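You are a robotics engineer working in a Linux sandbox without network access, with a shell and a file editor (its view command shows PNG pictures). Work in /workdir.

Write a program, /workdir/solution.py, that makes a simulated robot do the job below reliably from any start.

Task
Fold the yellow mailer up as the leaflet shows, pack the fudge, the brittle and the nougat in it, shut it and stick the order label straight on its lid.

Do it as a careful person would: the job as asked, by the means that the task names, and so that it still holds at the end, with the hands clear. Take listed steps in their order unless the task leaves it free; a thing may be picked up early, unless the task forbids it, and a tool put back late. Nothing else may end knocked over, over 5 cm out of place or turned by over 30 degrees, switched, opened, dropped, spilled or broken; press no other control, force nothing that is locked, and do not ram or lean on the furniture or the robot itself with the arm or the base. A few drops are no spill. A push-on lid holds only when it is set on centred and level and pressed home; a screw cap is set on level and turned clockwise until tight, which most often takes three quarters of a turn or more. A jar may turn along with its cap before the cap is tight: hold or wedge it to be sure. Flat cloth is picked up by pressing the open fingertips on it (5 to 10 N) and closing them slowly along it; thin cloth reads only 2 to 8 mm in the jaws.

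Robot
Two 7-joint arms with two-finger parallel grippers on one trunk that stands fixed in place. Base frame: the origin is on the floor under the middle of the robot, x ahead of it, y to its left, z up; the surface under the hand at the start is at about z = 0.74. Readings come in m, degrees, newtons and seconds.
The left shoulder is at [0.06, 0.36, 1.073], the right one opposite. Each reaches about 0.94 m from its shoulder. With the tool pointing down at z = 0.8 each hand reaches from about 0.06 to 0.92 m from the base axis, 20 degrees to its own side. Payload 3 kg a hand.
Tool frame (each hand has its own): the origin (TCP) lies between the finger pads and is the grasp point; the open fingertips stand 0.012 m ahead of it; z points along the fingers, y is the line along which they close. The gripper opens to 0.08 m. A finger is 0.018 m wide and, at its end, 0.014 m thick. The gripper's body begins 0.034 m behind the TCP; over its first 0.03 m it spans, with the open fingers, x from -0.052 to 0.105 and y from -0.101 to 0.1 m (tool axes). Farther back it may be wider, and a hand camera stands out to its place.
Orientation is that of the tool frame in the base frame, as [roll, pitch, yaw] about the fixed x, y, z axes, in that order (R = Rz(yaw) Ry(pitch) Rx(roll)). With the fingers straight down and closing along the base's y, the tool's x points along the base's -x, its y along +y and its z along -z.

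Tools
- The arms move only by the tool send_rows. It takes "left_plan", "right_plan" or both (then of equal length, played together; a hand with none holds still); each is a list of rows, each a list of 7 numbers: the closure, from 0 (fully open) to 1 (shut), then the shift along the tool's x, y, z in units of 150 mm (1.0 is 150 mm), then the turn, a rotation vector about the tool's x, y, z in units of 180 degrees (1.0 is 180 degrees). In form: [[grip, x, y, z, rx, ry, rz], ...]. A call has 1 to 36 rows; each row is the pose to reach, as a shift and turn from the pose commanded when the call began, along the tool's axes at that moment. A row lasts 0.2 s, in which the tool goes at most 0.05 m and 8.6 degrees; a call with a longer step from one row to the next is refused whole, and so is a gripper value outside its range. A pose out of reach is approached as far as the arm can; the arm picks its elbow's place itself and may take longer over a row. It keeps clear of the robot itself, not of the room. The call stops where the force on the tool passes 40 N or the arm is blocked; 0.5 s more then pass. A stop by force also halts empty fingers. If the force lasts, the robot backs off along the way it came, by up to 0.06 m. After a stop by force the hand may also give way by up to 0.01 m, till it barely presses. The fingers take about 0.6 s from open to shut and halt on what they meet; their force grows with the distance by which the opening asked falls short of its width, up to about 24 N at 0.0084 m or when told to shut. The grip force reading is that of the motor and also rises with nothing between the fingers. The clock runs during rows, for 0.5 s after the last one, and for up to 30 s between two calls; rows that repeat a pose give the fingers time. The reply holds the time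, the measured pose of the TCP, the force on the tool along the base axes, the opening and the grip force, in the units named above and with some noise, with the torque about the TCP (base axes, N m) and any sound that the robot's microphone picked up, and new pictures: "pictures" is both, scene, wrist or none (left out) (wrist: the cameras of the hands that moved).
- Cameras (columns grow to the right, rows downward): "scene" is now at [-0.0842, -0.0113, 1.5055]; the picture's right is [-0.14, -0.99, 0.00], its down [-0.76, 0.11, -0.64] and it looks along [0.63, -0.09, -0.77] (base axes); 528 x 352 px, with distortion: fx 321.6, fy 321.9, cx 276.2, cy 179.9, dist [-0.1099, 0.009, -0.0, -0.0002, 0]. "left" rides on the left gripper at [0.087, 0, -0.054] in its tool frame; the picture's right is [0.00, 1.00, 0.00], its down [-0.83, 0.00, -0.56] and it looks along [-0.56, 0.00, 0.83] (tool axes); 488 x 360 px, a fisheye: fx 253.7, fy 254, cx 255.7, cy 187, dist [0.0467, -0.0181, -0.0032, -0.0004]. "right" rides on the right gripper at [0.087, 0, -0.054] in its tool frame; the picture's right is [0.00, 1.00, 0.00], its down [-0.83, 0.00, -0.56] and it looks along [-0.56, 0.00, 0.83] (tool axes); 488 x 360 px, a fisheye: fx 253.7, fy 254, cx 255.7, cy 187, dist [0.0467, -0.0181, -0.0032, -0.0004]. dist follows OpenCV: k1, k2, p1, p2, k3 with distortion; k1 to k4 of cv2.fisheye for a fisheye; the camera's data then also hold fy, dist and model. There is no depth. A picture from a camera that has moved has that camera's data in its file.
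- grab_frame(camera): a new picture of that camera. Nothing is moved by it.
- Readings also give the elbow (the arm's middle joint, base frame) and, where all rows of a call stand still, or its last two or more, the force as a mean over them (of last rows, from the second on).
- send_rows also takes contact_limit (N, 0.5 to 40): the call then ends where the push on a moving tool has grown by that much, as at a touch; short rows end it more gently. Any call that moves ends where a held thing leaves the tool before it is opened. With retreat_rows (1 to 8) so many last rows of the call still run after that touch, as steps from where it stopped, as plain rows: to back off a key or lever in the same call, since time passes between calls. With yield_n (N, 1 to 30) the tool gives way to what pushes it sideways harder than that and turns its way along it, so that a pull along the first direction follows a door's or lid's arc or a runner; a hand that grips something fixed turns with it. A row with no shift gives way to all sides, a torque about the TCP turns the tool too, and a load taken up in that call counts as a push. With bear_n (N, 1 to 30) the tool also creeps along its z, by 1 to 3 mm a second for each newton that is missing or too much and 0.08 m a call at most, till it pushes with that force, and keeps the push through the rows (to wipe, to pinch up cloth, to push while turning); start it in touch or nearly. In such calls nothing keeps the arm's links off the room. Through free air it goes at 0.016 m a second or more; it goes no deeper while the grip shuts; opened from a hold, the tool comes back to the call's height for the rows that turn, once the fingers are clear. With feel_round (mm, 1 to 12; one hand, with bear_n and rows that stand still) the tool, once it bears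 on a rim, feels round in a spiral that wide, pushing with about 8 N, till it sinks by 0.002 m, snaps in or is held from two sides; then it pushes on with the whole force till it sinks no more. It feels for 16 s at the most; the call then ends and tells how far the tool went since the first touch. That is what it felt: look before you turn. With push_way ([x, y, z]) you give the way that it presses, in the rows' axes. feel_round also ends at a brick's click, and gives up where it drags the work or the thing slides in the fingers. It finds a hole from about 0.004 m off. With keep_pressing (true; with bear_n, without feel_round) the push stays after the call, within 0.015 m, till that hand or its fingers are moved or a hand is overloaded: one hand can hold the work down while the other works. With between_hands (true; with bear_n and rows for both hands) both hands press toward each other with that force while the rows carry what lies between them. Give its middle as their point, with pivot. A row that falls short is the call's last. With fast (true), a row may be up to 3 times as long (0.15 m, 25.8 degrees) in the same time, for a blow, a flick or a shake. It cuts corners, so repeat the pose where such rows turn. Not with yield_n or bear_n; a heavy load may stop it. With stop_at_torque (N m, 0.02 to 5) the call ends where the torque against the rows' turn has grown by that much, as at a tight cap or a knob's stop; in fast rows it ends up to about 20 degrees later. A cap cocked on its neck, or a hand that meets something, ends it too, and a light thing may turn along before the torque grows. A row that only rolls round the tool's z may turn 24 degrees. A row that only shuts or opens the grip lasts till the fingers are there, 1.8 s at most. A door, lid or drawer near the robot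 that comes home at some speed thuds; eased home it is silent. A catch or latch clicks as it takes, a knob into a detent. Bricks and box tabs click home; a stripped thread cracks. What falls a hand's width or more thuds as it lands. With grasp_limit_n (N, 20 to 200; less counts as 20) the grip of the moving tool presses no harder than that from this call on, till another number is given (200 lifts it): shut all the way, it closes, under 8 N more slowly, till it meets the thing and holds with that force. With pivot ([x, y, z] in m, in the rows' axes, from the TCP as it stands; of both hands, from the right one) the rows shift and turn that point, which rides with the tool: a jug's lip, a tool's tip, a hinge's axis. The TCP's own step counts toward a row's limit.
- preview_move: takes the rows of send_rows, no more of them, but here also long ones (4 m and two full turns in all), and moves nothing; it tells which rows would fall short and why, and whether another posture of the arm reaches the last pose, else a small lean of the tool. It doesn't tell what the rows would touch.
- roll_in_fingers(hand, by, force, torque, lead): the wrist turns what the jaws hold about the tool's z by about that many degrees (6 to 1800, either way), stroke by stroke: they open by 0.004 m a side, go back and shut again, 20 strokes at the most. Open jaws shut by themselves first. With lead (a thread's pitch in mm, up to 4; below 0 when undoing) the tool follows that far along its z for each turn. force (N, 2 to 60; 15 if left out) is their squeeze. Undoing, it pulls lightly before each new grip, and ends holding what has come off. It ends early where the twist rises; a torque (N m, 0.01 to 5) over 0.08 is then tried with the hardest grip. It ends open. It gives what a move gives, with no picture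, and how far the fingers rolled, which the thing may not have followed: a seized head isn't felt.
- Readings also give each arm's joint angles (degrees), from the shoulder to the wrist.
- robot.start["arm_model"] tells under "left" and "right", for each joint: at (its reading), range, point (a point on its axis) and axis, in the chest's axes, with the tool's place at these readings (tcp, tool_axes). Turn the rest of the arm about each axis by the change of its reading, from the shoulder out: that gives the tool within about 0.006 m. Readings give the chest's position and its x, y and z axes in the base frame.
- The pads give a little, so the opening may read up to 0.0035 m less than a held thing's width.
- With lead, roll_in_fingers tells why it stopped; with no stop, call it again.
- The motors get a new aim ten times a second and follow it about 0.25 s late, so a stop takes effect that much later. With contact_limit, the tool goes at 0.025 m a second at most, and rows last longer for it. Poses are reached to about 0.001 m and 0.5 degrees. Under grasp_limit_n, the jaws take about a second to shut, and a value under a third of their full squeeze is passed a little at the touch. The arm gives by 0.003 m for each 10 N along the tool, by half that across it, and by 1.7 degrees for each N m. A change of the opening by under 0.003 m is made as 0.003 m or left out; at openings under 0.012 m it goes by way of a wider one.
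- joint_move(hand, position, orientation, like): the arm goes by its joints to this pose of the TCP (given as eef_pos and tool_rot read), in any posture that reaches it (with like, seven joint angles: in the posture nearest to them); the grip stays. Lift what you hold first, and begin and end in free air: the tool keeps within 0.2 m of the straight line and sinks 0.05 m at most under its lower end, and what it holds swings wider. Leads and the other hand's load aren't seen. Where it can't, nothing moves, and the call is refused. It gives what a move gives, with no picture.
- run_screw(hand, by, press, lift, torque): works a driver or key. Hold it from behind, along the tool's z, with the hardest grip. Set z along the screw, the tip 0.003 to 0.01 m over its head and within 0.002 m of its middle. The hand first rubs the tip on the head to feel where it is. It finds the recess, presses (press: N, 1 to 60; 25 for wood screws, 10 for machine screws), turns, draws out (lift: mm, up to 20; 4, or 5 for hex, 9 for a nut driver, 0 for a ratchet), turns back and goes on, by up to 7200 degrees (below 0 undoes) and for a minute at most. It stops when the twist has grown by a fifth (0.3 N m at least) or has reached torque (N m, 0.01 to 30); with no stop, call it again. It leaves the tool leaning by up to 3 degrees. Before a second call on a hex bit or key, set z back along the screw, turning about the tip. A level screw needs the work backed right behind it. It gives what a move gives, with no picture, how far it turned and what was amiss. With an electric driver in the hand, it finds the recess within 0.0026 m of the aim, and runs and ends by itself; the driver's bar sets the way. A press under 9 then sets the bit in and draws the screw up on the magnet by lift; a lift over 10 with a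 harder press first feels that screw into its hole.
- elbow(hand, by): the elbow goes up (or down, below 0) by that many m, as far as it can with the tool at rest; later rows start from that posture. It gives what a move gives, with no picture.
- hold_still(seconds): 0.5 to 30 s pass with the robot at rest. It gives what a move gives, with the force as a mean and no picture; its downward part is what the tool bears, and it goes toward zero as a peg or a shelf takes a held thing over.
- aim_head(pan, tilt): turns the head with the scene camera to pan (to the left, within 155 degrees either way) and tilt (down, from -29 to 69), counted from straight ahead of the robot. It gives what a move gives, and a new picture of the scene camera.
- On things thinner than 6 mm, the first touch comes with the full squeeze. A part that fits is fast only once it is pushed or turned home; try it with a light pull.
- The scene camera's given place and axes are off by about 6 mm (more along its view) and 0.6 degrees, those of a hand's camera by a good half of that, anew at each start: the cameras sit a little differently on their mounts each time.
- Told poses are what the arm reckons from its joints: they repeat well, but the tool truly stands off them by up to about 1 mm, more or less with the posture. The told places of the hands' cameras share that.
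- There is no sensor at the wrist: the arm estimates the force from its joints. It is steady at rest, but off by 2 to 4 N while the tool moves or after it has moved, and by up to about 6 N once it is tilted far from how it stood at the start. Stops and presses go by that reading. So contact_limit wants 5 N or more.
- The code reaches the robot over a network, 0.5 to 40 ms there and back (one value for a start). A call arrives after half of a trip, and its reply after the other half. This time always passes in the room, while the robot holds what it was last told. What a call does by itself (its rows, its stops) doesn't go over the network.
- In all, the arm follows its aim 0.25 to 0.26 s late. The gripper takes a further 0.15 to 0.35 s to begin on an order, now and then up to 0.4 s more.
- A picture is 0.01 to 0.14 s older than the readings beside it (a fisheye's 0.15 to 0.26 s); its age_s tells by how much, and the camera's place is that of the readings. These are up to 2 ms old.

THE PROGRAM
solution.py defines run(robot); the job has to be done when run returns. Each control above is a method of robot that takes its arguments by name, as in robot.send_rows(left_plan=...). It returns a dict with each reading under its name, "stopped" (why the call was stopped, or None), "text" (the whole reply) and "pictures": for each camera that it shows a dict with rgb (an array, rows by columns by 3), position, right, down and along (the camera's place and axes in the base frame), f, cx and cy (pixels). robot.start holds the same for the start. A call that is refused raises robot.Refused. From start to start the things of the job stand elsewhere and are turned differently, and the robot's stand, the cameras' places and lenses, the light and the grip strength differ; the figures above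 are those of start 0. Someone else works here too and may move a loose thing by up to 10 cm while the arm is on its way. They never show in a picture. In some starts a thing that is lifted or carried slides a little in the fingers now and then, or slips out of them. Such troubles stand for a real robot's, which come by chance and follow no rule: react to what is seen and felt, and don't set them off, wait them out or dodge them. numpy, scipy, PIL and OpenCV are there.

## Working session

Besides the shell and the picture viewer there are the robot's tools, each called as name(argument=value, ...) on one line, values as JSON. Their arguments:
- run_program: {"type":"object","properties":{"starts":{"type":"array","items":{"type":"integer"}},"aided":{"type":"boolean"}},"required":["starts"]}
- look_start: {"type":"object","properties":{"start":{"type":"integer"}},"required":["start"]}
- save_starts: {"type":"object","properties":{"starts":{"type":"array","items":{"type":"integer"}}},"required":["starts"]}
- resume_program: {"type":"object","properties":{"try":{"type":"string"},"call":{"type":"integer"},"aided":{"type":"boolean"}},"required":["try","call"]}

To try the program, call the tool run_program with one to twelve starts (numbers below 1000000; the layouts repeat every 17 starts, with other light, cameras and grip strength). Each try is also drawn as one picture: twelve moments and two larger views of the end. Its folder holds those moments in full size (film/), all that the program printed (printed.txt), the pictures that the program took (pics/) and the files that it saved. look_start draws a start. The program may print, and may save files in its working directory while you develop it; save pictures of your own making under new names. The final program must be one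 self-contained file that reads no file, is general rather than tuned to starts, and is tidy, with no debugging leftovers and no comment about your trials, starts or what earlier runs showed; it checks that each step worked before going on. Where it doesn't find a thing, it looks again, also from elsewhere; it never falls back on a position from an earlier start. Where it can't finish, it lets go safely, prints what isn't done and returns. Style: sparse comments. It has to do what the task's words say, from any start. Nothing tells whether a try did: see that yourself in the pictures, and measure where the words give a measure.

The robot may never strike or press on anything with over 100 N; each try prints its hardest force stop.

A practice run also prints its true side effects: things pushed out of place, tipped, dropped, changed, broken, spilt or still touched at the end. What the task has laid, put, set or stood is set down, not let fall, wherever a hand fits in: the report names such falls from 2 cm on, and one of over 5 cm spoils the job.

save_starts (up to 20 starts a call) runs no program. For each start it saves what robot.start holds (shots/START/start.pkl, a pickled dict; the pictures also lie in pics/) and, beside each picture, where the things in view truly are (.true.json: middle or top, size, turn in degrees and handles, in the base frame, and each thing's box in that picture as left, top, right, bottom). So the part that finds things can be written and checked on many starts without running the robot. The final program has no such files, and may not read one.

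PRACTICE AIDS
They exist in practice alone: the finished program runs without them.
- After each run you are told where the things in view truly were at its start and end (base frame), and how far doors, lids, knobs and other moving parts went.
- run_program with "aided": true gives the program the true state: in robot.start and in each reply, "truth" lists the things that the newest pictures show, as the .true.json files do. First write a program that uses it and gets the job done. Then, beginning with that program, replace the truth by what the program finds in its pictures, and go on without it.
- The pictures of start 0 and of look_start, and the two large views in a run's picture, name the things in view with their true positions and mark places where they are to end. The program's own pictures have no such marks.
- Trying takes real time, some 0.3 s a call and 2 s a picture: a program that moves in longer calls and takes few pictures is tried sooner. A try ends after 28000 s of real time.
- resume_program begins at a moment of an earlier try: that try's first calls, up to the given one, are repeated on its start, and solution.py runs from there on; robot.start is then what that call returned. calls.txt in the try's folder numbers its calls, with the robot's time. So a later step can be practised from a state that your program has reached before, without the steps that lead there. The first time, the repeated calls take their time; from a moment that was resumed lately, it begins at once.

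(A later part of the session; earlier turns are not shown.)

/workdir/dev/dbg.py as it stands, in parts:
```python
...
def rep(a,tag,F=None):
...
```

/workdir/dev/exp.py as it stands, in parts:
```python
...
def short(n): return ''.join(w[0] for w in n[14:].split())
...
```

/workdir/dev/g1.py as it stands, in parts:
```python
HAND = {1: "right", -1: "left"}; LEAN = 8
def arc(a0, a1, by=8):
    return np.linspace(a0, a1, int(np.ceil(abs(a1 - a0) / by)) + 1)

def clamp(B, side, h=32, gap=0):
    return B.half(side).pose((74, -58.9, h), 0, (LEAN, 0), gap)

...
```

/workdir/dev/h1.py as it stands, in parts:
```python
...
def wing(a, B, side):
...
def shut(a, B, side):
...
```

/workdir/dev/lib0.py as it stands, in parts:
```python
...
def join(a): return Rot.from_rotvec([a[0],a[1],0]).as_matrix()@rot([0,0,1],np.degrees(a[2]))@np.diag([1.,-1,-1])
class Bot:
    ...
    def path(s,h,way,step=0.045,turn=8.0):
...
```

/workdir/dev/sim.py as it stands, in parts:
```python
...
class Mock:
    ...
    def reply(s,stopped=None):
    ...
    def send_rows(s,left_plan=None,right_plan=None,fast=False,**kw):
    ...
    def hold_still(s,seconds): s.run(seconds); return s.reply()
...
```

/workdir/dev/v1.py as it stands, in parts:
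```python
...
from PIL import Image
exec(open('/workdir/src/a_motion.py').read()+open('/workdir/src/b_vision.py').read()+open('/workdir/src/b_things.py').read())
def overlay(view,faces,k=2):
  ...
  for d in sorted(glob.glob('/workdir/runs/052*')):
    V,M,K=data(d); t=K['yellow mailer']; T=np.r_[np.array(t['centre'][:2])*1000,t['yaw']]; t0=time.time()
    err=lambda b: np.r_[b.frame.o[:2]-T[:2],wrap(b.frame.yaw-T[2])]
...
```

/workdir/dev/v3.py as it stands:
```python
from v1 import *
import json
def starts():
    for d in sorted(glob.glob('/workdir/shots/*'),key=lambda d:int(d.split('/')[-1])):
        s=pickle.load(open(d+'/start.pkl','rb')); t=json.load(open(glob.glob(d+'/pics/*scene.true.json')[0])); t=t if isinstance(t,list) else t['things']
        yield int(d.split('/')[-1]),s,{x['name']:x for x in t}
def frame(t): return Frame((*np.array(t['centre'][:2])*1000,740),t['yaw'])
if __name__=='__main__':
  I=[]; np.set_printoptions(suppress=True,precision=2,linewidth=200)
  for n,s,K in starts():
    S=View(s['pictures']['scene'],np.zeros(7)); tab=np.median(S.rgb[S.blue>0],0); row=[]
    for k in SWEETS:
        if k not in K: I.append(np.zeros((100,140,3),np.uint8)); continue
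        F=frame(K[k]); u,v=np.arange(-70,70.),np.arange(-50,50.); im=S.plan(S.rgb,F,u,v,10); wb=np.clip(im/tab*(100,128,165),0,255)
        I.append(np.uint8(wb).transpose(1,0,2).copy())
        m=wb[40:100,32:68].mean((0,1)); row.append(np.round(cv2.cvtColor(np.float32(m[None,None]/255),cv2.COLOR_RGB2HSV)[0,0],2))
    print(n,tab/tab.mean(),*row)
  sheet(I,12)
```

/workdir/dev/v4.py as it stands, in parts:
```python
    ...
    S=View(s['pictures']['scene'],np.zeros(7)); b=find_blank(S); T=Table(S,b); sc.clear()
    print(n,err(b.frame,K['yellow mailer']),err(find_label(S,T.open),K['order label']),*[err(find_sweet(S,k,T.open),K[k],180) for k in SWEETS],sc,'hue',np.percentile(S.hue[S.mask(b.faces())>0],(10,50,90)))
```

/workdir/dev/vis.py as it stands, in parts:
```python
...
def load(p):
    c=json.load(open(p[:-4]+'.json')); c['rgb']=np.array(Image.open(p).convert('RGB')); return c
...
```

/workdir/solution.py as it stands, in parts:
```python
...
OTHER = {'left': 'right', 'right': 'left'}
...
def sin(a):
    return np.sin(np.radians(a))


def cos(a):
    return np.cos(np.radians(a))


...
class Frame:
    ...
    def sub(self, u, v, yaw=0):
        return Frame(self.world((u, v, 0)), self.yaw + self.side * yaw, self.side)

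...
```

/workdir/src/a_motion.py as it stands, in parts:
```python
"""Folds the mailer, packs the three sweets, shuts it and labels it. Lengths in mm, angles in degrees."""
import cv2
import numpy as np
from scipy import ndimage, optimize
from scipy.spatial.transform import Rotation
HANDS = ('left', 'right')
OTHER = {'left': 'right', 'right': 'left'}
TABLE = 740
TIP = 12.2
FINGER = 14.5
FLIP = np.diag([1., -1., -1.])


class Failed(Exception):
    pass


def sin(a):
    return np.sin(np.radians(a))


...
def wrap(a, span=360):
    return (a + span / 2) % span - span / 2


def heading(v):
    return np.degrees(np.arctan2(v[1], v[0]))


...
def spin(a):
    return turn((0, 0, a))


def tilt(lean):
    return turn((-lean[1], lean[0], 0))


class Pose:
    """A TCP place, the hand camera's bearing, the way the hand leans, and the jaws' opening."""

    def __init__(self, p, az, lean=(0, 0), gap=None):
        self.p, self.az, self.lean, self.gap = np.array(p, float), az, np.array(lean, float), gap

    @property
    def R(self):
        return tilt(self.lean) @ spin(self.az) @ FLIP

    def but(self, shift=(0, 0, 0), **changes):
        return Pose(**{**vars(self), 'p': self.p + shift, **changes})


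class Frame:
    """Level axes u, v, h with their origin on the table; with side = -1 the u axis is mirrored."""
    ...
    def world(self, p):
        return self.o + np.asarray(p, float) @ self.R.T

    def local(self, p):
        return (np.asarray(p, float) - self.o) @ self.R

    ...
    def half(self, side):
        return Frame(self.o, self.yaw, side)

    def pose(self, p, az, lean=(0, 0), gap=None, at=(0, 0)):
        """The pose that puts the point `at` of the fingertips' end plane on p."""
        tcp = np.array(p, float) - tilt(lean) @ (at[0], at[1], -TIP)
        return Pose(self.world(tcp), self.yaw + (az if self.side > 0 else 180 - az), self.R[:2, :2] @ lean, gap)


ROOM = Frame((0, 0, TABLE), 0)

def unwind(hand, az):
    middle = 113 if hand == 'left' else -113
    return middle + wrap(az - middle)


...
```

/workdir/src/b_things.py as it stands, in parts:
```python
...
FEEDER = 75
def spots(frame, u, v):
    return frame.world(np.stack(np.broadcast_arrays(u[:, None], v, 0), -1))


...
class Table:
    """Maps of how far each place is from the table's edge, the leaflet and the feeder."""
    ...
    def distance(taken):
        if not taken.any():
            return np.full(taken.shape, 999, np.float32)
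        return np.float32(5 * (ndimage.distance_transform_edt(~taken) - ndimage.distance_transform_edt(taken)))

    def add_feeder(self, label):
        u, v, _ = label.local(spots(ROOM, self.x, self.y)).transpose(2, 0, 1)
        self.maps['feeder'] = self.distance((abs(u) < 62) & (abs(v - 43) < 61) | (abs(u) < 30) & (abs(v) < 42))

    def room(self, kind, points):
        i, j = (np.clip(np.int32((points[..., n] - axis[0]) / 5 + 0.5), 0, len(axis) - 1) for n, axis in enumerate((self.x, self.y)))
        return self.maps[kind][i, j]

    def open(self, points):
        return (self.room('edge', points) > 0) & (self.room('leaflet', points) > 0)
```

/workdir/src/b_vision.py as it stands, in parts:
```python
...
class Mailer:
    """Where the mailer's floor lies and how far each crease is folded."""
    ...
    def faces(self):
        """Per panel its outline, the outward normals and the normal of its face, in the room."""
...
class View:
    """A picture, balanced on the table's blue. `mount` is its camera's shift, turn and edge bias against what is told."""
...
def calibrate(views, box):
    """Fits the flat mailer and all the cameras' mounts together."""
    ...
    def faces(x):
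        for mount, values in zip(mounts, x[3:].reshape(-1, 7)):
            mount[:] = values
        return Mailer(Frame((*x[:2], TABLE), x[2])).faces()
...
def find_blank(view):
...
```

```bash
cd /workdir; cp src/a_motion.py dev/a_old.py; python - <<'E'
s=open('src/a_motion.py').read()
s=s[:s.index("def unwind(hand")]
s=s.replace("from scipy import ndimage, optimize","from scipy import ndimage").replace("FINGER = 14.5\n","").replace("OTHER = {'left': 'right', 'right': 'left'}\n","OTHER = {'left': 'right', 'right': 'left'}\nHAND = {-1: 'left', 1: 'right'}\nSIDE = {'left': -1, 'right': 1}\nSHOULDER = {'left': np.array([60, 360, 1073]), 'right': np.array([60, -360, 1073])}\n")
s=s.replace('''class Failed(Exception):
    pass
''','''class Failed(Exception):
    """The job can't go on."""


class Blocked(Exception):
    """A move was cut short."""
''')
s=s.replace('''class Pose:''','''def arc(a0, a1, by=8):
    return np.linspace(a0, a1, int(np.ceil(abs(a1 - a0) / by)) + 1)


class Pose:''')
s+='''def wrist_turn(hand, p, az):
    """How far the last joint stands from the middle of its range."""
    out = p - SHOULDER[hand]
    return wrap(az - np.degrees(np.arctan2(out[..., 1], out[..., 0])) + 135 * SIDE[hand])


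class Rehearsal:
    """Stands in for the arms and only notes the poses."""

    def __init__(self):
        self.aim, self.steps = {}, []

    def play(self, ways, **options):
        for i in range(max(map(len, ways.values()))):
            self.aim.update({hand: way[min(i, len(way) - 1)] for hand, way in ways.items()})
            self.steps.append(dict(self.aim))

    def go(self, hand, *way, **options):
        return self.play({hand: way}, **options)

    def wait(self, seconds):
        pass


class Arms(Rehearsal):
    def __init__(self, robot):
        super().__init__()
        self.robot, self.reply, self.clicks = robot, robot.start, 0
        self.aim = {hand: self.measured(hand) for hand in HANDS}

    def gap(self, hand):
        return 1000 * self.reply[hand + '_finger_gap']

    def measured(self, hand):
        R = Rotation.from_euler('xyz', self.reply[hand + '_tool_rot'], degrees=True).as_matrix()
        up = -R[:, 2]
        lean = up[:2] / max(np.hypot(*up[:2]), 1e-9) * np.degrees(np.arccos(min(1, up[2])))
        az = heading(tilt(lean).T @ R[:, 0])
        return Pose(1000 * np.array(self.reply[hand + '_eef_pos']), az, lean, self.gap(hand))

    def rows(self, hand, poses):
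        p, R = self.aim[hand].p, self.aim[hand].R
        return [[float(np.clip(1 - q.gap / 80, 0, 1)), *map(float, (q.p - p) @ R / 150),
                 *map(float, Rotation.from_matrix(R.T @ q.R).as_rotvec() / np.pi)] for q in poses]

    def interpolate(self, ways, step, swing):
        last = {hand: self.aim[hand] for hand in ways}
        paths = {hand: [] for hand in ways}
        for i in range(max(map(len, ways.values()))):
            legs, n = {}, 1
            for hand, way in ways.items():
                a, b = last[hand], way[min(i, len(way) - 1)]
                b = b.but(gap=a.gap if b.gap is None else b.gap)
                swung = wrist_turn(hand, b.p, b.az) - wrist_turn(hand, a.p, a.az)
                b.az = a.az + swung + wrap(b.az - a.az - swung)
                angle = abs(b.az - a.az) + np.linalg.norm(b.lean - a.lean)
                n = max(n, int(np.ceil(max(np.linalg.norm(b.p - a.p) / step, angle / swing) - 1e-6)))
                legs[hand], last[hand] = (a, b), b
            for hand, (a, b) in legs.items():
                paths[hand] += [Pose(a.p + t * (b.p - a.p), a.az + t * (b.az - a.az), a.lean + t * (b.lean - a.lean),
                                     a.gap + t * (b.gap - a.gap)) for t in np.arange(1, n + 1) / n]
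        return paths

    def play(self, ways, step=45, swing=8.3, **options):
        """Moves each hand through its poses, in step with the other."""
        paths = self.interpolate(ways, step, swing)
        while len(next(iter(paths.values()))):
            turned = np.max([[abs(q.az - path[0].az) for q in path] for path in paths.values()], 0)
            size = int(np.argmax(np.r_[turned[:36] > 130, True]))
            self.reply = self.robot.send_rows(**{hand + '_plan': self.rows(hand, path[:size]) for hand, path in paths.items()}, **options)
            stopped, text = self.reply['stopped'] or '', self.reply['text']
            self.clicks += sum(line.count('click') for line in text.splitlines() if 'heard' in line)
            if stopped and re.search(r'row \\d+', stopped):
                size = min(size, int(re.search(r'row (\\d+)', stopped)[1]))
            self.aim.update({hand: path[size - 1] for hand, path in paths.items()})
            off = max(np.linalg.norm(self.measured(hand).p - self.aim[hand].p) for hand in paths)
            if stopped or 'as far as the arm can' in text and off > 3:
                for hand in HANDS if stopped else paths:
                    self.aim[hand] = self.measured(hand).but(gap=self.aim[hand].gap)
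                rep(self, 'STOP ' + stopped + ' off %.0f' % off)
                if off > 15 or stopped and 'left the tool' not in stopped:
                    raise Blocked(stopped or 'out of reach')
            paths = {hand: path[size:] for hand, path in paths.items()}

    def wait(self, seconds):
        self.reply = self.robot.hold_still(seconds=seconds)
'''
s=s.replace('import cv2\n','import re\n\nimport cv2\n')
open('src/a_motion.py','w').write(s)
E
grep -h "left the tool" runs/04*/log.txt | head -3 | cut -c1-400; grep -h "as far as" runs/0[2-4]*/log.txt | cut -c150-520 | head -5; grep -rh "left the tool" runs/*/printed.txt runs/*/log.txt | tail -2 | cut -c1-500
```

```text
near! 205.0 rfe=90 riw=113 row=90 rwt=67 lfe=-25 rbe=90 fw=90 low=0.8 lwt=1.3 rlw=1.5 [623,1,742 y-89.0 t0]  bw~83 L[-76.9,-59.4,43.0] F[-0.0,3.3,1.5] g2.9/28 R[94.5,-25.8,35.4] F[0.0,0.7,2.3] g10.3/21 stopped in row 7 (right hand): the held thing left the tool; 
near! 209.0 rfe=90 riw=110 row=90 llw=3.4 rwt=69 rbe=90 fw=90 rlw=-1.3 lbe=-18 l=10 [620,4,741 y-89.0 t0]  bw~92 L[-122.6,56.3,141.3] F[-1.0,2.8,1.0] g0.0/21 R[94.5,-25.6,34.4] F[-0.9,0.3,3.3] g12.0/9 stopped in row 5 (right hand): the held thing left the tool; 
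near! 296.1 lfe=90 liw=108 low=90 lwt=70 rfe=90 lbe=90 riw=90 rwt=89 row=90 fw=90 [620,1,742 y-88.0 t0]  L[-94.6,-24.3,36.3] F[-0.4,0.5,0.7] g12.8/4 R[74.0,-59.6,44.1] F[0.8,0.4,-0.4] g2.9/28 stopped in row 7 (left hand): the held thing left the tool;  
3.8,-5.6,53.6] F[1.0,-0.0,1.1] g33.6/17  right hand out of reach, approached as far as the arm can: row 1 (row 1: the arm can't take that pose from this posture; short by 0.0 m and 3.0 degrees) 
left hand out of reach, approached as far as the arm can: row 7 (row 7: the arm is stretched; short by 0.015 m and 4.0 degrees) 
ht hand out of reach, approached as far as the arm can: row 8 (row 8: the arm is stretched; short by 0.01 m and 5.0 degrees) 
t hand out of reach, approached as far as the arm can: row 8 (row 8: the arm is stretched; short by 0.004 m and 2.0 degrees) 
near! 296.1 lfe=90 liw=108 low=90 lwt=70 rfe=90 lbe=90 riw=90 rwt=89 row=90 fw=90 [620,1,742 y-88.0 t0]  L[-94.6,-24.3,36.3] F[-0.4,0.5,0.7] g12.8/4 R[74.0,-59.6,44.1] F[0.8,0.4,-0.4] g2.9/28 stopped in row 7 (left hand): the held thing left the tool;  
squeezed! 469.6 lfe=90 tf=166 lwt=93 low=90 liw=87 l=-8 rlw=91 lbe=90 fw=90 llw=91 [624,-1,742 y-90.0 t0]  L[-95.2,-36.5,46.5] F[0.0,1.8,0.7] g9.7/28 R[29.2,67.6,150.9] F[-0.7,-0.7,1.3] g11.8/2 stopped in row 4 (right hand): the held thing left the tool; 
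```

```bash
cd /workdir; cat > src/c_fold.py <<'E'


def corner(H, v, h, yaw=20):
    """An upright hand, camera outward and turned by yaw, whose leading fingertip corner is at (0, v, h)."""
    return H.pose((0, v, h), yaw - 90, (0, 0), 0, at=(0, 8.75 * cos(yaw) + 13.3 * abs(sin(yaw))))


def behind(H, length, t, lean=15, bite=12, push=1):
    """The hand whose fingertips reach `bite` past the edge of a panel that stands at the angle t on the crease H."""
    v, h = -(length - push) * cos(t) - 1.4 * sin(t), length * sin(t) + 1.4 - 1.4 * cos(t)
    pitch = min(np.interp(t, (85, 130), (lean, 24)), 15 + 0.45 * max(h - bite * (sin(t) if t > 90 else 1), 0))
    along = max(t, 90 - pitch)
    bite = min(bite, (h - 1.5 - 17.5 * sin(pitch)) / sin(along))
    return H.pose((0, v + bite * cos(along), h - bite * sin(along)), -90, (0, -pitch), 40, at=(0, 8.75))


def press_on(a, hand, pose, depth):
    a.go(hand, pose.but((0, 0, 80)), pose.but((0, 0, 7)))
    a.go(hand, pose.but((0, 0, -depth)), step=2.2)


def crack(a, hand, H, length, holder, top, by, preload):
    """Lifts a flat panel by friction on its edge, far enough for the crease to take a set."""
    other, H2 = OTHER[hand], H.sub(0, 2)
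    a.play({hand: [corner(H, -length - 7, h) for h in (80, 7)], other: [holder(H2).but((0, 0, h)) for h in (80, 7)]})
    a.go(hand, corner(H, -length - 7, -0.4), corner(H, -length + 2, -0.4), step=2.5)
    a.go(other, holder(H2).but((0, 0, -7)), step=2.2); rep(a, 'hold')

    def on(t, r):
        return corner(H2, -r * cos(t), r * sin(t) - 0.4)
    a.go(hand, on(0, length - preload), step=2); rep(a, 'pre')
    a.go(hand, *[on(t, length - np.interp(t, (0, 20), (preload, 3))) for t in arc(0, top, by)[1:]]); rep(a, 'top')
    a.wait(1)
    a.go(hand, on(top * 0.9, length - 2), on(top * 0.8, length + 2), *[on(t, length + 14) for t in arc(top * 0.7, top * 0.4)], step=15)


def front_holder(H):
    return H.pose((0, 96, CARD), 90, (0, 18), 70, at=(0, 8.75))


def back_holder(H):
    return H.pose((0, 76, CARD), 90, (0, -4), 70, at=(0, -8.75))


def crack_front(a, B, hand):
    crack(a, hand, B.sub(-25, -58.9), 58.4, front_holder, 45, 2.5, 3)


def crack_back(a, B, hand):
    crack(a, hand, B.sub(0, 58.9, 180), 226.6, back_holder, 36, 1.3, 2)


def reach_under(a, hand, holder, way):
    """Holds the floor down, unless the other hand does so already, and brings the hand to the lifted edge."""
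    other = OTHER[hand]
    if other not in a.aim or np.linalg.norm(a.aim[other].p - holder.p) > 25:
        a.play({hand: [way[0].but((0, 0, 80))], other: [holder.but((0, 0, 80))]})
        press_on(a, other, holder, 7)
    a.go(hand, way[0].but((0, 0, 5)), step=15)
    a.go(hand, way[0], step=2.5)
    a.go(hand, *way[1:], step=6)


def raise_front(a, B, hand, start=16):
    H, length = B.sub(-25, -58.9), 58.4
    start = np.clip(start, 16, 100)
    reach_under(a, hand, front_holder(H), [behind(H, length + 13, start), behind(H, length, start)]); rep(a, 'in')
    a.go(hand, *[behind(H, length, t) for t in arc(start, 135, 5)[1:]]); rep(a, 'f135')
    a.go(hand, *[behind(H, length, t, bite=14).but((0, 0, -np.interp(t, (134, 153), (0, 7)))) for t in arc(136, 154, 2)], step=2)
    a.wait(8); rep(a, 'held')
    a.go(hand, *[behind(H, length + 3, t) for t in arc(145, 75)], behind(H, length + 50, 65))
    a.go(OTHER[hand], front_holder(H).but((0, 0, 110)))


def under_lid(B, t, push=2):
    return behind(B.sub(0, 58.9, 180), 226.6, t, lean=35, bite=22, push=push)


def raise_back(a, B, hand, start=4):
    """Raises back wall and lid by the flap's edge as far as the holding hand allows."""
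    start = np.clip(start, 4, 60)
    reach_under(a, hand, back_holder(B.sub(0, 58.9, 180)), [under_lid(B, start, -10), under_lid(B, start)]); rep(a, 'in')
    a.go(hand, *[under_lid(B, t) for t in np.r_[arc(4, 30, 2), arc(33, 60, 3), arc(64, 84, 4)] if t > start]); rep(a, 'b84')
    a.wait(2)
    a.go(hand, *[under_lid(B, t, -2) for t in arc(76, 26, 6)]); rep(a, 'rest')


def fold_back(a, B, hand):
    """With the other hand on a side wall, folds the back wall well past upright."""
    H, other, side = B.sub(0, 58.9, 180), OTHER[hand], SIDE[hand]
    holder = H.pose((side * 190, 59, CARD), 90 - 90 * side, (side * 15, 0), 70, at=(side * 8.75, 0))

    def low(t):
        return behind(H, 226.6, t, lean=24, bite=176, push=2).but((0, 0, -np.interp(t, (134, 147), (0, 6.5))))
    a.play({hand: [under_lid(B, 26, -2)], other: [back_holder(H).but((0, 0, 90))]})
    press_on(a, other, holder, 5); rep(a, 'side')
    a.go(hand, *[under_lid(B, t) for t in arc(26, 125, 5)[1:]])
    a.go(hand, behind(H, 226.6, 125, lean=24, bite=22, push=2), low(125), step=15); rep(a, 'slid')
    a.go(hand, *map(low, arc(125, 149, 2)), step=2.5); rep(a, 'over')
    for t in arc(153, 164, 4):
        a.wait(4)
        a.go(hand, low(t), step=1.5)
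    a.wait(6); rep(a, 'held')
    away = low(115).but(H.R @ (0, -80, 10))
    a.go(hand, *map(low, arc(164, 118, 5)), away, step=8)
    a.play({hand: [away.but(H.R @ (0, -20, 130))], other: [holder.but((0, 0, 100))]})


def clamp(B, side, h=32, gap=0, back=0):
    """The pinch on the front wall, near its end."""
    return B.half(side).pose((74, -58.9 - back, h), 0, (8, 0), gap)


def pinch_front(a, B, hand, side, press=3):
    a.go(hand, clamp(B, side, 100, 40, 4), clamp(B, side, 32, 40, 4))
    a.go(hand, clamp(B, side, 32, 14), *[clamp(B, side)] * 3)
    if press:
        a.go(hand, clamp(B, side, 32 - press), step=2)


def release_front(a, B, hand, side):
    a.go(hand, clamp(B, side), clamp(B, side, 32, 30), clamp(B, side, 32, 30), clamp(B, side, 100, 30))


BACK_EAR = np.array([(-55, 44, 30, 15, 32, -3, 78), (-25, 46, 30, 15, 32, -3, 78), (0, 48, 32, 13, 30, 0, 78),
                     (30, 48, 30, -5, 28, 0, 72), (60, 46, 35, -45, 24, -13, 56), (100, 36, 38, -75, 14, -15, 40),
                     (135, 36, 38, -84, 8, -12, 28)]).T


def ear_pose(S, k, t, r, h, az, lean, gap):
    """One fingertip behind an ear (k = 1 front, -1 back) that stands at the angle t, at r from its crease."""
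    along, push = np.array([cos(t), k * sin(t)]), np.array([-sin(t), k * cos(t)])
    x, y = np.array([cos(az), sin(az)]), np.array([-sin(az), cos(az)])
    p = np.array([94.9, -k * 58.9]) + r * along - (8.75 * abs(push @ x) + 6.65 * abs(push @ y) + 1.4) * push
    return S.pose((*(p - 8 * sin(np.array(lean))), h), az, lean, gap, at=y * (gap / 2 + 6.65))


def back_ear(a, B, side):
    S, hand = B.half(side), HAND[side]

    def at(t):
        r, h, az, out, fore, gap = (np.interp(t, BACK_EAR[0], column) for column in BACK_EAR[1:])
        return ear_pose(S, -1, t, r, h, az, (out, fore), gap)
    a.go(hand, at(-55).but(S.R @ (50, 0, 70)), at(-55).but(S.R @ (30, 0, 10)), *map(at, arc(-55, 135))); rep(a, 'be135')
    a.wait(3)
    a.go(hand, *map(at, arc(125, 70, 12)), at(70).but(S.R @ (10, -10, 50)))


def front_ear(a, B, side):
    def at(t):
        return ear_pose(B.half(side), 1, t, 30, 37, 0, (0, 0), 76)
    a.go(HAND[side], at(-50).but((0, 0, 50)), *map(at, arc(-50, 145, 10))); rep(a, 'fe145')
    a.wait(3)
    a.go(HAND[side], *map(at, arc(130, 60, 12)), at(60).but((0, 0, 60)))


def strip_pose(S, t, push=2):
    """Shut fingers that carry the edge of the straight side strip at the angle t."""
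    lean, az, bite = np.interp(t, (10, 30, 60, 95), (20, 25, 20, 5)), np.interp(t, (35, 75), (0, -90)), np.interp(t, (10, 35), (14, 17))
    edge = (98.3, 1.4) + (123.7 - push) * np.array([cos(t), sin(t)]) + 1.4 * np.array([sin(t), -cos(t)])
    along = max(t, 90 - lean)
    u, h = edge - bite * np.array([cos(along), sin(along)])
    return S.pose((u, np.interp(t, (45, 92), (-5, -22)), h), az, (lean, 0), 0, at=(-8.75 * abs(cos(az)) - 13.3 * abs(sin(az)), 0))


def astride(S, u, h, gap, roll=0):
    return S.pose((u, -22, h), -90, (roll, -8), gap)


def raise_side(a, B, side):
    """The holding hand tips the blank so that the other gets under the side strip, stands it up and turns it over."""
    S, hand, other = B.half(side), HAND[side], HAND[-side]
    tipped = B.half(-side).pose((98.3 - 24.3 * cos(9) + 32 * sin(9), -58.9, 2 + 24.3 * sin(9) + 32 * cos(9)), 0, (17, 0), 0)

    def over(k, gap=56):
        u, h = (98.3, 1.4) + sum(r * np.array([cos(t), sin(t)]) for r, t in ((59.1, 91), (6.7, 91 + k / 2), (46, 91 + k), (1.4, 1 + k)))
        return S.pose((u, -22, h), -90, (0, 0), gap, at=(-13.3 - 28, 0))
    outside = strip_pose(S, 10, -20)
    a.go(hand, outside.but((0, 0, 80)))
    a.go(other, tipped, step=3, swing=3); rep(a, 'rolled')
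    a.go(hand, outside.but((0, 0, 8)))
    a.go(hand, outside, step=2.5)
    a.go(hand, strip_pose(S, 10), step=6); rep(a, 'under')
    a.go(other, clamp(B, -side, 33), step=3, swing=2)
    a.go(other, clamp(B, -side, 29), step=1.5); rep(a, 'lowered')
    a.go(hand, *[strip_pose(S, t) for t in np.r_[arc(13, 45, 3), arc(50, 92, 5)]]); rep(a, 's92')
    a.go(hand, *[over(35, gap) for gap in (0, 14, 28, 42, 56, 56, 56)]); rep(a, 'open')
    a.go(hand, *map(over, arc(35, 80, 6)[1:]), astride(S, 86, 53, 56), step=8); rep(a, 'flat')
    a.go(hand, *[astride(S, 81, 52, 44)] * 2, step=5); rep(a, 'astride')


def latch(a, B, side):
    """Takes the inner wall down, squeezes it to the outer one and presses its tabs into the slots."""
    S, hand = B.half(side), HAND[side]
    a.go(hand, astride(S, 82, 22, 42, -7), step=6); rep(a, 'down')
    a.go(hand, *[astride(S, 100.5 - gap / 2, 22, gap, -7) for gap in (35, 28, 21, 14, 14, 14, 14)]); rep(a, 'near')
    a.go(hand, astride(S, 94, 20, 14, -3), astride(S, 94, 12, 14, -3), step=2); rep(a, 'palm')
    a.go(hand, *[astride(S, 95, 12, 0, -3)] * 5); rep(a, 'shut')
    a.go(hand, astride(S, 95, 9, 0, -3), step=2); rep(a, 'pressed')
    a.go(hand, *[astride(S, 95, 12, 20)] * 5); rep(a, 'opened')
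    a.go(hand, astride(S, 95, 8, 20), step=2); rep(a, 'home')
    a.go(hand, astride(S, 95, 22, 20), astride(S, 93, 90, 30))


def first_side(a, B, side):
    """While the first wall latches, the holding hand props the back wall upright by the far wing."""
    other = HAND[-side]

    def prop(v, out=0):
        return B.half(-side).pose((122 + out, v, 130), 0, (30, 0), 0, at=(0, -13.3))
    raise_side(a, B, side)
    release_front(a, B, other, -side)
    a.go(other, prop(-40, 70), prop(115, 70), prop(115))
    a.go(other, prop(40), prop(40), step=8); rep(a, 'poked')
    latch(a, B, side)
    a.go(other, prop(80), prop(80, 70), prop(-40, 70))


def second_side(a, B, side):
    raise_side(a, B, side)
    latch(a, B, side)
E
cat > src/d_lid.py <<'E'


def on_lid(lid, s, n=0):
    """(v, h) of the point s along the lid and n off its inner face; lid is 0 when upright and 90 when shut."""
    return np.array([58.9 - s * sin(lid) - n * cos(lid), 60.9 + s * cos(lid) - n * sin(lid)])


def on_flap(lid, flap, r, n=0):
    return on_lid(lid, 114.3 + r * cos(flap) - n * sin(flap), r * sin(flap) + n * cos(flap))


def side_grip(B, side, h=36, gap=0, back=0):
    return B.half(side).pose((95, -33 - back, h), -90, (0, -14), gap)


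def pinch_side(a, B, side):
    a.go(HAND[side], side_grip(B, side, 100, 50, 20), side_grip(B, side, 36, 50))
    a.go(HAND[side], side_grip(B, side, 36, 22), *[side_grip(B, side)] * 3)
    a.go(HAND[side], side_grip(B, side, 33), step=2)


def release_side(a, B, side):
    a.go(HAND[side], side_grip(B, side), *[side_grip(B, side, 36, 40)] * 3, side_grip(B, side, 100, 40, 20),
         side_grip(B, side, 150, 40, 40).but(B.half(side).R @ (130, 0, 0)))


def flap_grip(B, side, lid, flap, gap=0, r=30):
    return B.half(side).pose((50, *on_flap(lid, flap, r)), 0, (0, -lid - flap), gap)


def pinch_flap(a, B, side, lid, flap):
    a.go(HAND[side], flap_grip(B, side, lid, flap, 76, 75), flap_grip(B, side, lid, flap, 76))
    a.go(HAND[side], flap_grip(B, side, lid, flap, 20), *[flap_grip(B, side, lid, flap)] * 3); rep(a, 'pinched')


def lean_lid(a, B, side, lid=5, by=27):
    """Sets the lid back, so that its wing is out of the rising side strip's way."""
    pinch_flap(a, B, side, lid, 0)
    a.go(HAND[side], *[flap_grip(B, side, lid - (lid + by) * t, 8 * t) for t in np.linspace(0, 1, 8)]); rep(a, 'leaned')
    a.wait(2)
    a.go(HAND[side], *[flap_grip(B, side, -8, 0, gap) for gap in (0, 50, 50, 50)], flap_grip(B, side, -8, 0, 50, 75))


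def bend_flap(a, B, side, lid=0, flap=0):
    pinch_flap(a, B, side, lid, flap)
    a.go(HAND[side], *[flap_grip(B, side, lid - (lid + 35) * t, flap + (112 - flap) * t) for t in np.linspace(0, 1, 14)]); rep(a, 'bent')
    a.wait(3)
    a.go(HAND[side], flap_grip(B, side, -28, 90), *[flap_grip(B, side, -18, 66, gap) for gap in (0, 44, 44, 44)],
         flap_grip(B, side, -18, 66, 44, 85))


def turn_wing(a, B, side, lid=0, start=0):
    S, hand = B.half(side), HAND[side]

    def at(t, gap=0, out=0):
        r = 27 + out
        return S.pose((87 + r * cos(t), *on_lid(lid * (1 - t / 100), 78 + out, r * sin(t))), -t, (38 * cos(t), -38 * sin(t)), gap)
    a.go(hand, at(start, 70, 70), at(start, 70), at(start, 20), *[at(start)] * 3); rep(a, 'pinched')
    a.go(hand, *map(at, arc(start, 100, 6))); rep(a, 'turned')
    a.wait(3)
    a.go(hand, *map(at, arc(92, 58, 9)), *[at(58, 40)] * 3, at(58, 40, 45))


def squeeze_wing(a, B, side):
    S, hand = B.half(side), HAND[side]

    def at(u, n, gap):
        return S.pose((u, *on_lid(0, 58, n)), 0, (64, 0), gap, at=(0, -gap / 2))
    a.go(hand, at(170, 15, 56).but((0, 0, 50)), at(125, 15, 56)); rep(a, 'beside')
    a.go(hand, at(78, 17, 56), step=8)
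    a.go(hand, *[at(78, np.interp(gap, (25, 56), (22, 17)), gap) for gap in (45, 35, 25, 25, 25)], at(59, 22, 25), step=8)
    a.go(hand, *[at(59, 15.6, 17)] * 4); rep(a, 'squeezed')
    a.wait(3)
    a.go(hand, *[at(59, 20, 44)] * 3, at(125, 20, 44), at(190, 20, 44).but((0, 0, 60)))


def press_lid(a, B, side, start=72):
    def at(lid):
        return B.half(side).pose((20, *on_lid(lid, 88, -1.4)), 0, (0, -5), 70, at=(0, 35))
    a.go(HAND[side], *map(at, arc(start, 88, 3))); rep(a, 'l88')
    a.go(HAND[side], at(90).but((0, 0, -6)), step=1.5); rep(a, 'home')
    a.wait(3)
    a.go(HAND[side], at(90).but((0, 0, 8)), step=3)
    a.go(HAND[side], at(90).but((0, 0, 80)))


def shut_lid(a, B, side, start=-14):
    """Spans lid and flap like a tent, which steers the flap in behind the front wall."""
    S, hand = B.half(side), HAND[side]

    def tent(lid, s, front, back):
        return S.pose((20, *on_lid(lid, s, (front - back) / 2)), 0, (0, -lid), front + back)

    def span(lid, flap=112, s=88):
        back, front = on_lid(lid, s, -1.4), on_flap(lid, flap, 30, -1.4)
        return S.pose((20, *(back + front) / 2), 0, (0, -heading(back - front)), np.linalg.norm(back - front))

    def leave(lid, lean, gap):
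        return S.pose((20, *on_lid(lid, 88, -1.4)), 0, (0, -lean), gap, at=(0, gap / 2))
    a.go(hand, tent(start, 175, 24, 40), tent(start, 145, 24, 40))
    a.go(hand, tent(start, 108, 24, 40), tent(-8, 106, 26, 25), tent(-5, 105, 27, 12), *[span(-2, 110, 104)] * 3,
         span(-1, 111, 96), span(0), step=6); rep(a, 'span')
    release_side(a, B, -side)
    a.go(hand, *map(span, arc(3, 70, 3))); rep(a, 'l70')
    a.go(hand, leave(70, 20, 46), leave(71, 10, 56), *[leave(72, 5, 70)] * 2); rep(a, 'open')
    press_lid(a, B, side)


def label_grip(F, v, h, gap, lean=54, u=0):
    """The lower finger's tip, with the jaws closing over the label's end."""
    return F.pose((u, v, h), 0, (0, -lean), gap, at=(0, -gap / 2))


def peel(a, F, hand):
    a.go(hand, label_grip(F, -79, 140, 30), label_grip(F, -69, 66, 30))
    a.go(hand, label_grip(F, -37, 66, 30), step=8)
    a.go(hand, *[label_grip(F, -28 - 0.3 * gap, 82 - 0.53 * gap, gap) for gap in (22, 14, 7, 0, 0, 0)]); rep(a, 'pinched')
    a.go(hand, label_grip(F, -25, 90, 0), label_grip(F, -14, 115, 0), step=4)
    a.go(hand, label_grip(F, -14, 150, 0), step=6)


def lay_label(a, L, hand):
    """Sets the label's free end on the lid, lays it down and draws the lower finger out from under it."""
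    a.go(hand, label_grip(L, -10, 150, 0), label_grip(L, -10, 112, 0))
    a.go(hand, *[label_grip(L, v, h, 0) for v, h in ((-10.5, 103), (-17, 92), (-21.5, 82), (-24, 74))], step=2.5)
    a.wait(2)
    a.go(hand, *[label_grip(L, -24, 74, gap) for gap in (4, 8, 12, 16, 20, 20, 20)])
    a.go(hand, label_grip(L, -55, 74, 20), step=2.5)
    a.go(hand, label_grip(L, -70, 130, 20))


def smooth_label(a, L, hand):
    a.go(hand, L.pose((0, 26, 120), 0, gap=0))
    for v, u in ((26, 0), (26, 18), (26, -18), (0, -18), (0, 0), (0, 18), (-26, 18), (-26, 0), (-26, -18)):
        a.go(hand, L.pose((u, v, 66), 0, gap=0), step=12)
        a.go(hand, *[L.pose((u, v, h), 0, gap=0) for h in (57, 57, 57, 66)], step=3); rep(a, 'dab')
    a.go(hand, L.pose((0, 0, 120), 0, gap=0))
E
```

```text
(no output)
```

```bash
cd /workdir; cat > src/e_plan.py <<'E'


HAND_SHAPE = np.array([(x, y, z) for z, xs, ys in ((-34, (-15, 15), (-100, -50, 0, 50, 100)), (-75, (-31, 31), (-100, 0, 100)),
                                                   (-45, (-52,), (-18, 18)), (-35, (70, 105), (-20, 20)), (-75, (105,), (0,)),
                                                   (-140, (-45, 45), (-45, 45)), (-220, (-50, 50), (-50, 50)))
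                       for x in xs for y in ys])


def hand_points(pose):
    tips = [(x, y * (pose.gap / 2 + 14), TIP) for x in (-9, 9) for y in (-1, 1)]
    return np.vstack([HAND_SHAPE, tips]) @ pose.R.T + pose.p


def excess(x, limit, scale):
    return np.square(np.maximum(x - limit, 0) / scale)


class Sweep:
    """The room and the reach that the gestures play(arms, frame) need, together with the mailer in the given states."""

    def __init__(self, play, *states):
        rehearsal = Rehearsal()
        play(rehearsal, ROOM)
        steps = rehearsal.steps
        poses = {hand: list({id(s[hand]): s[hand] for s in steps if hand in s}.values()) for hand in rehearsal.aim}
        card = [p for folds in states for p, _, _ in Mailer(ROOM, folds).faces()]
        points = np.vstack([hand_points(pose) for way in poses.values() for pose in way] + card) - ROOM.o
        points = points[np.argsort(points[:, 2])]
        self.points = points[np.unique(np.round(points[:, :2] / 15), axis=0, return_index=True)[1]]
        self.flat = self.points[self.points[:, 2] < 8]
        self.poses = {hand: self.pack(way[::len(way) // 60 + 1]) for hand, way in poses.items()}
        pairs = [s for s in steps if len(s) == 2]
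        self.pairs = {hand: self.pack([s[hand] for s in pairs[::len(pairs) // 12 + 1]]) for hand in HANDS} if pairs else None

    @staticmethod
    def pack(poses):
        up = np.array([-pose.R[:, 2] for pose in poses])
        return np.array([pose.p - ROOM.o for pose in poses]) + 207 * up, up, np.array([pose.az for pose in poses])

    def clearance(self, table, origins, yaw):
        points = self.points @ spin(yaw).T
        low, tall = points[points[:, 2] < FEEDER + 8], points[points[:, 2] < 275]
        tall = tall - 0.3 * tall[:, 2:] * (1, 0, 0)
        return np.minimum(table.room('feeder', origins[:, None] + low).min(1, initial=999),
                          table.room('leaflet', origins[:, None] + tall).min(1, initial=999))

    def strain(self, origins, yaw):
        cost, arms = 0, []
        for hand, (wrist, up, az) in self.poses.items():
            wrist, up = origins[:, None] + wrist @ spin(yaw).T, up @ spin(yaw).T
            out = wrist - SHOULDER[hand]
            along = (out * up).sum(2)
            stretch = np.hypot(along, np.sqrt((out * out).sum(2) - along ** 2) - 88)
            cost += (excess(stretch, 670, 10) + excess(-stretch, -270, 30) + excess(-wrist[..., 0], -270, 20) +
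                     excess(abs(wrist_turn(hand, wrist, az + yaw)), 140, 6)).max(1)
            if self.pairs:
                wrist = origins[:, None] + self.pairs[hand][0] @ spin(yaw).T
                back = (SHOULDER[hand] - wrist) * (1, 1, 0)
                back = back / np.linalg.norm(back, axis=2, keepdims=True) + (0, 0, 0.5)
                arms.append((wrist, wrist[:, :, None] + back[:, :, None] * np.array([100, 180, 260, 340])[:, None]))
        for (wrist, _), (_, forearm) in zip(arms, arms[::-1]):
            cost += excess(-np.linalg.norm(wrist[:, :, None] - forearm, axis=3).min((1, 2)), -220, 20)
        return cost

    def cost(self, table, origins, yaw):
        overhang = -table.room('edge', origins[:, None] + self.flat @ spin(yaw).T).min(1, initial=999)
        return (self.strain(origins, yaw) + excess(-self.clearance(table, origins, yaw), -35, 8) + excess(overhang, 0, 40) +
                excess(-table.room('edge', origins), -110, 15))

    def cost_at(self, table, frame):
        return float(self.cost(table, frame.o[None], frame.yaw)[0])

    def low_points(self, frame):
        return frame.world(self.points[self.points[:, 2] < 35])


def plan_drag(table, box, goal):
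    """The cheapest way to drag the mailer by its front wall to where goal(origins, yaw) is low: hand, side, frames."""
    pivot = np.array([0, 0 if box.folds['back'] > 60 else 40, 0])
    start = box.frame.world(pivot)
    x, y = (np.arange(start[i] - (start[i] - low) // 15 * 15, high, 15) for i, low, high in ((0, 330, 780), (1, -300, 300)))
    yaws = -90 + wrap(box.frame.yaw + 90) + np.arange(-240, 241, 6)
    yaws = yaws[abs(yaws + 90) < 186]
    places = spots(ROOM, x, y).reshape(-1, 3)
    shape = len(yaws), len(x), len(y)
    first = tuple(np.argmin(abs(axis - value)) for axis, value in ((wrap(yaws - box.frame.yaw), 0), (x, start[0]), (y, start[1])))

    def survey(cost):
        return np.array([cost(places - spin(yaw) @ pivot, yaw) for yaw in yaws]).reshape(shape)
    ends, best = survey(goal), (np.inf,)
    moves = np.indices((3, 3, 3)).reshape(3, -1).T - 1
    lengths = 0.06 * np.linalg.norm(moves * (1.5, 1, 1), axis=1)
    for side in (1, -1):
        for hand in HANDS:
            held = Sweep(lambda a, B: a.go(hand, clamp(B, side)), box.folds)
            toll = 0.2 * survey(lambda origins, yaw: held.cost(table, origins, yaw))
            total = np.full(shape, 1e6)
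            total[first] = 5 * toll[first]
            for _ in range(70):
                total = np.minimum(total, ndimage.grey_erosion(total, structure=-lengths.reshape(3, 3, 3), mode='nearest') + toll)
            way = [np.array(np.unravel_index((total + ends).argmin(), shape))]
            price = (total + ends).min()
            while price < best[0] and tuple(way[-1]) != first:
                near = np.clip(way[-1] + moves, 0, np.array(shape) - 1)
                way.append(near[np.argmin(total[tuple(near.T)] + lengths + 1e3 * (near == way[-1]).all(1))])
            if price < best[0]:
                way = np.array([(x[i], y[j], yaws[k]) for k, i, j in way[::-1]])
                way[1:-1] = (way[:-2] + way[1:-1] + way[2:]) / 3
                best = price, hand, side, [Frame(np.array([*p, TABLE]) - spin(yaw) @ pivot, yaw) for *p, yaw in way]
    return best[1:]
E
cat > dev/p1.py <<'E'
import v1, json, pickle, glob, time
from v3 import *
def rep(*a): pass
exec(''.join(open('/workdir/src/'+f).read() for f in ('c_fold.py','d_lid.py','e_plan.py')))
np.set_printoptions(suppress=True,precision=0,linewidth=200)
def layouts():
    for n,s,K in starts():
        if n>16: break
        for f in glob.glob(f'/workdir/shots/{n}/pics/*.true.json'):
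            t=json.load(open(f)); K.update({x['name']:x for x in (t if isinstance(t,list) else t['things'])})
        S=View(s['pictures']['scene'],np.zeros(7)); b=Mailer(frame(K['yellow mailer'])); calibrate([S],find_blank(S)); T=Table(S,b); T.add_feeder(frame(K['order label']))
        u,v,_=frame(K['leaflet']).local(spots(ROOM,T.x,T.y)).transpose(2,0,1); T.maps['leaflet']=T.distance((abs(u)<213)&(v>-100))
        edge=T.x[np.argmax(T.maps['edge'][:,180]>0)]; T.maps['edge']=np.minimum(T.maps['edge'].max(1,keepdims=True)*0+(T.x-edge)[:,None],T.maps['edge'].max(0)[None])
        yield n,b,T,K,edge
FLAT={}; FRONT={'front':90}; BOTH={'front':90,'back':90}
def front_sweep(hand): return Sweep(lambda a,B:(crack_front(a,B,hand),raise_front(a,B,hand)),FLAT)
if __name__=='__main__':
    SW={h:front_sweep(h) for h in HANDS}
    for n,b,T,K,edge in layouts():
        o=b.frame.o[None]; y=b.frame.yaw
        hand={h:Sweep(lambda a,B:(crack_front(a,B,h),raise_front(a,B,h))) for h in HANDS}
        print(n,b.frame.o[:2],round(y),'edge',edge,'tip room',T.room('edge',b.frame.world((-25,-124,0))),'leaflet',np.array(K['leaflet']['centre'][:2])*1000,K['leaflet']['yaw'],*[f"{h}: strain {s.strain(o,y)[0]:.1f} clear {s.clearance(T,o,y)[0]:.0f};" for h,s in hand.items()])
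E
cd dev; python p1.py
```

```text
Traceback (most recent call last):
  File "/workdir/dev/p1.py", line 19, in <module>
    for n,b,T,K,edge in layouts():
                        ~~~~~~~^^
  File "/workdir/dev/p1.py", line 12, in layouts
    u,v,_=frame(K['leaflet']).local(spots(ROOM,T.x,T.y)).transpose(2,0,1); T.maps['leaflet']=T.distance((abs(u)<213)&(v>-100))
                ~^^^^^^^^^^^
KeyError: 'leaflet'
```

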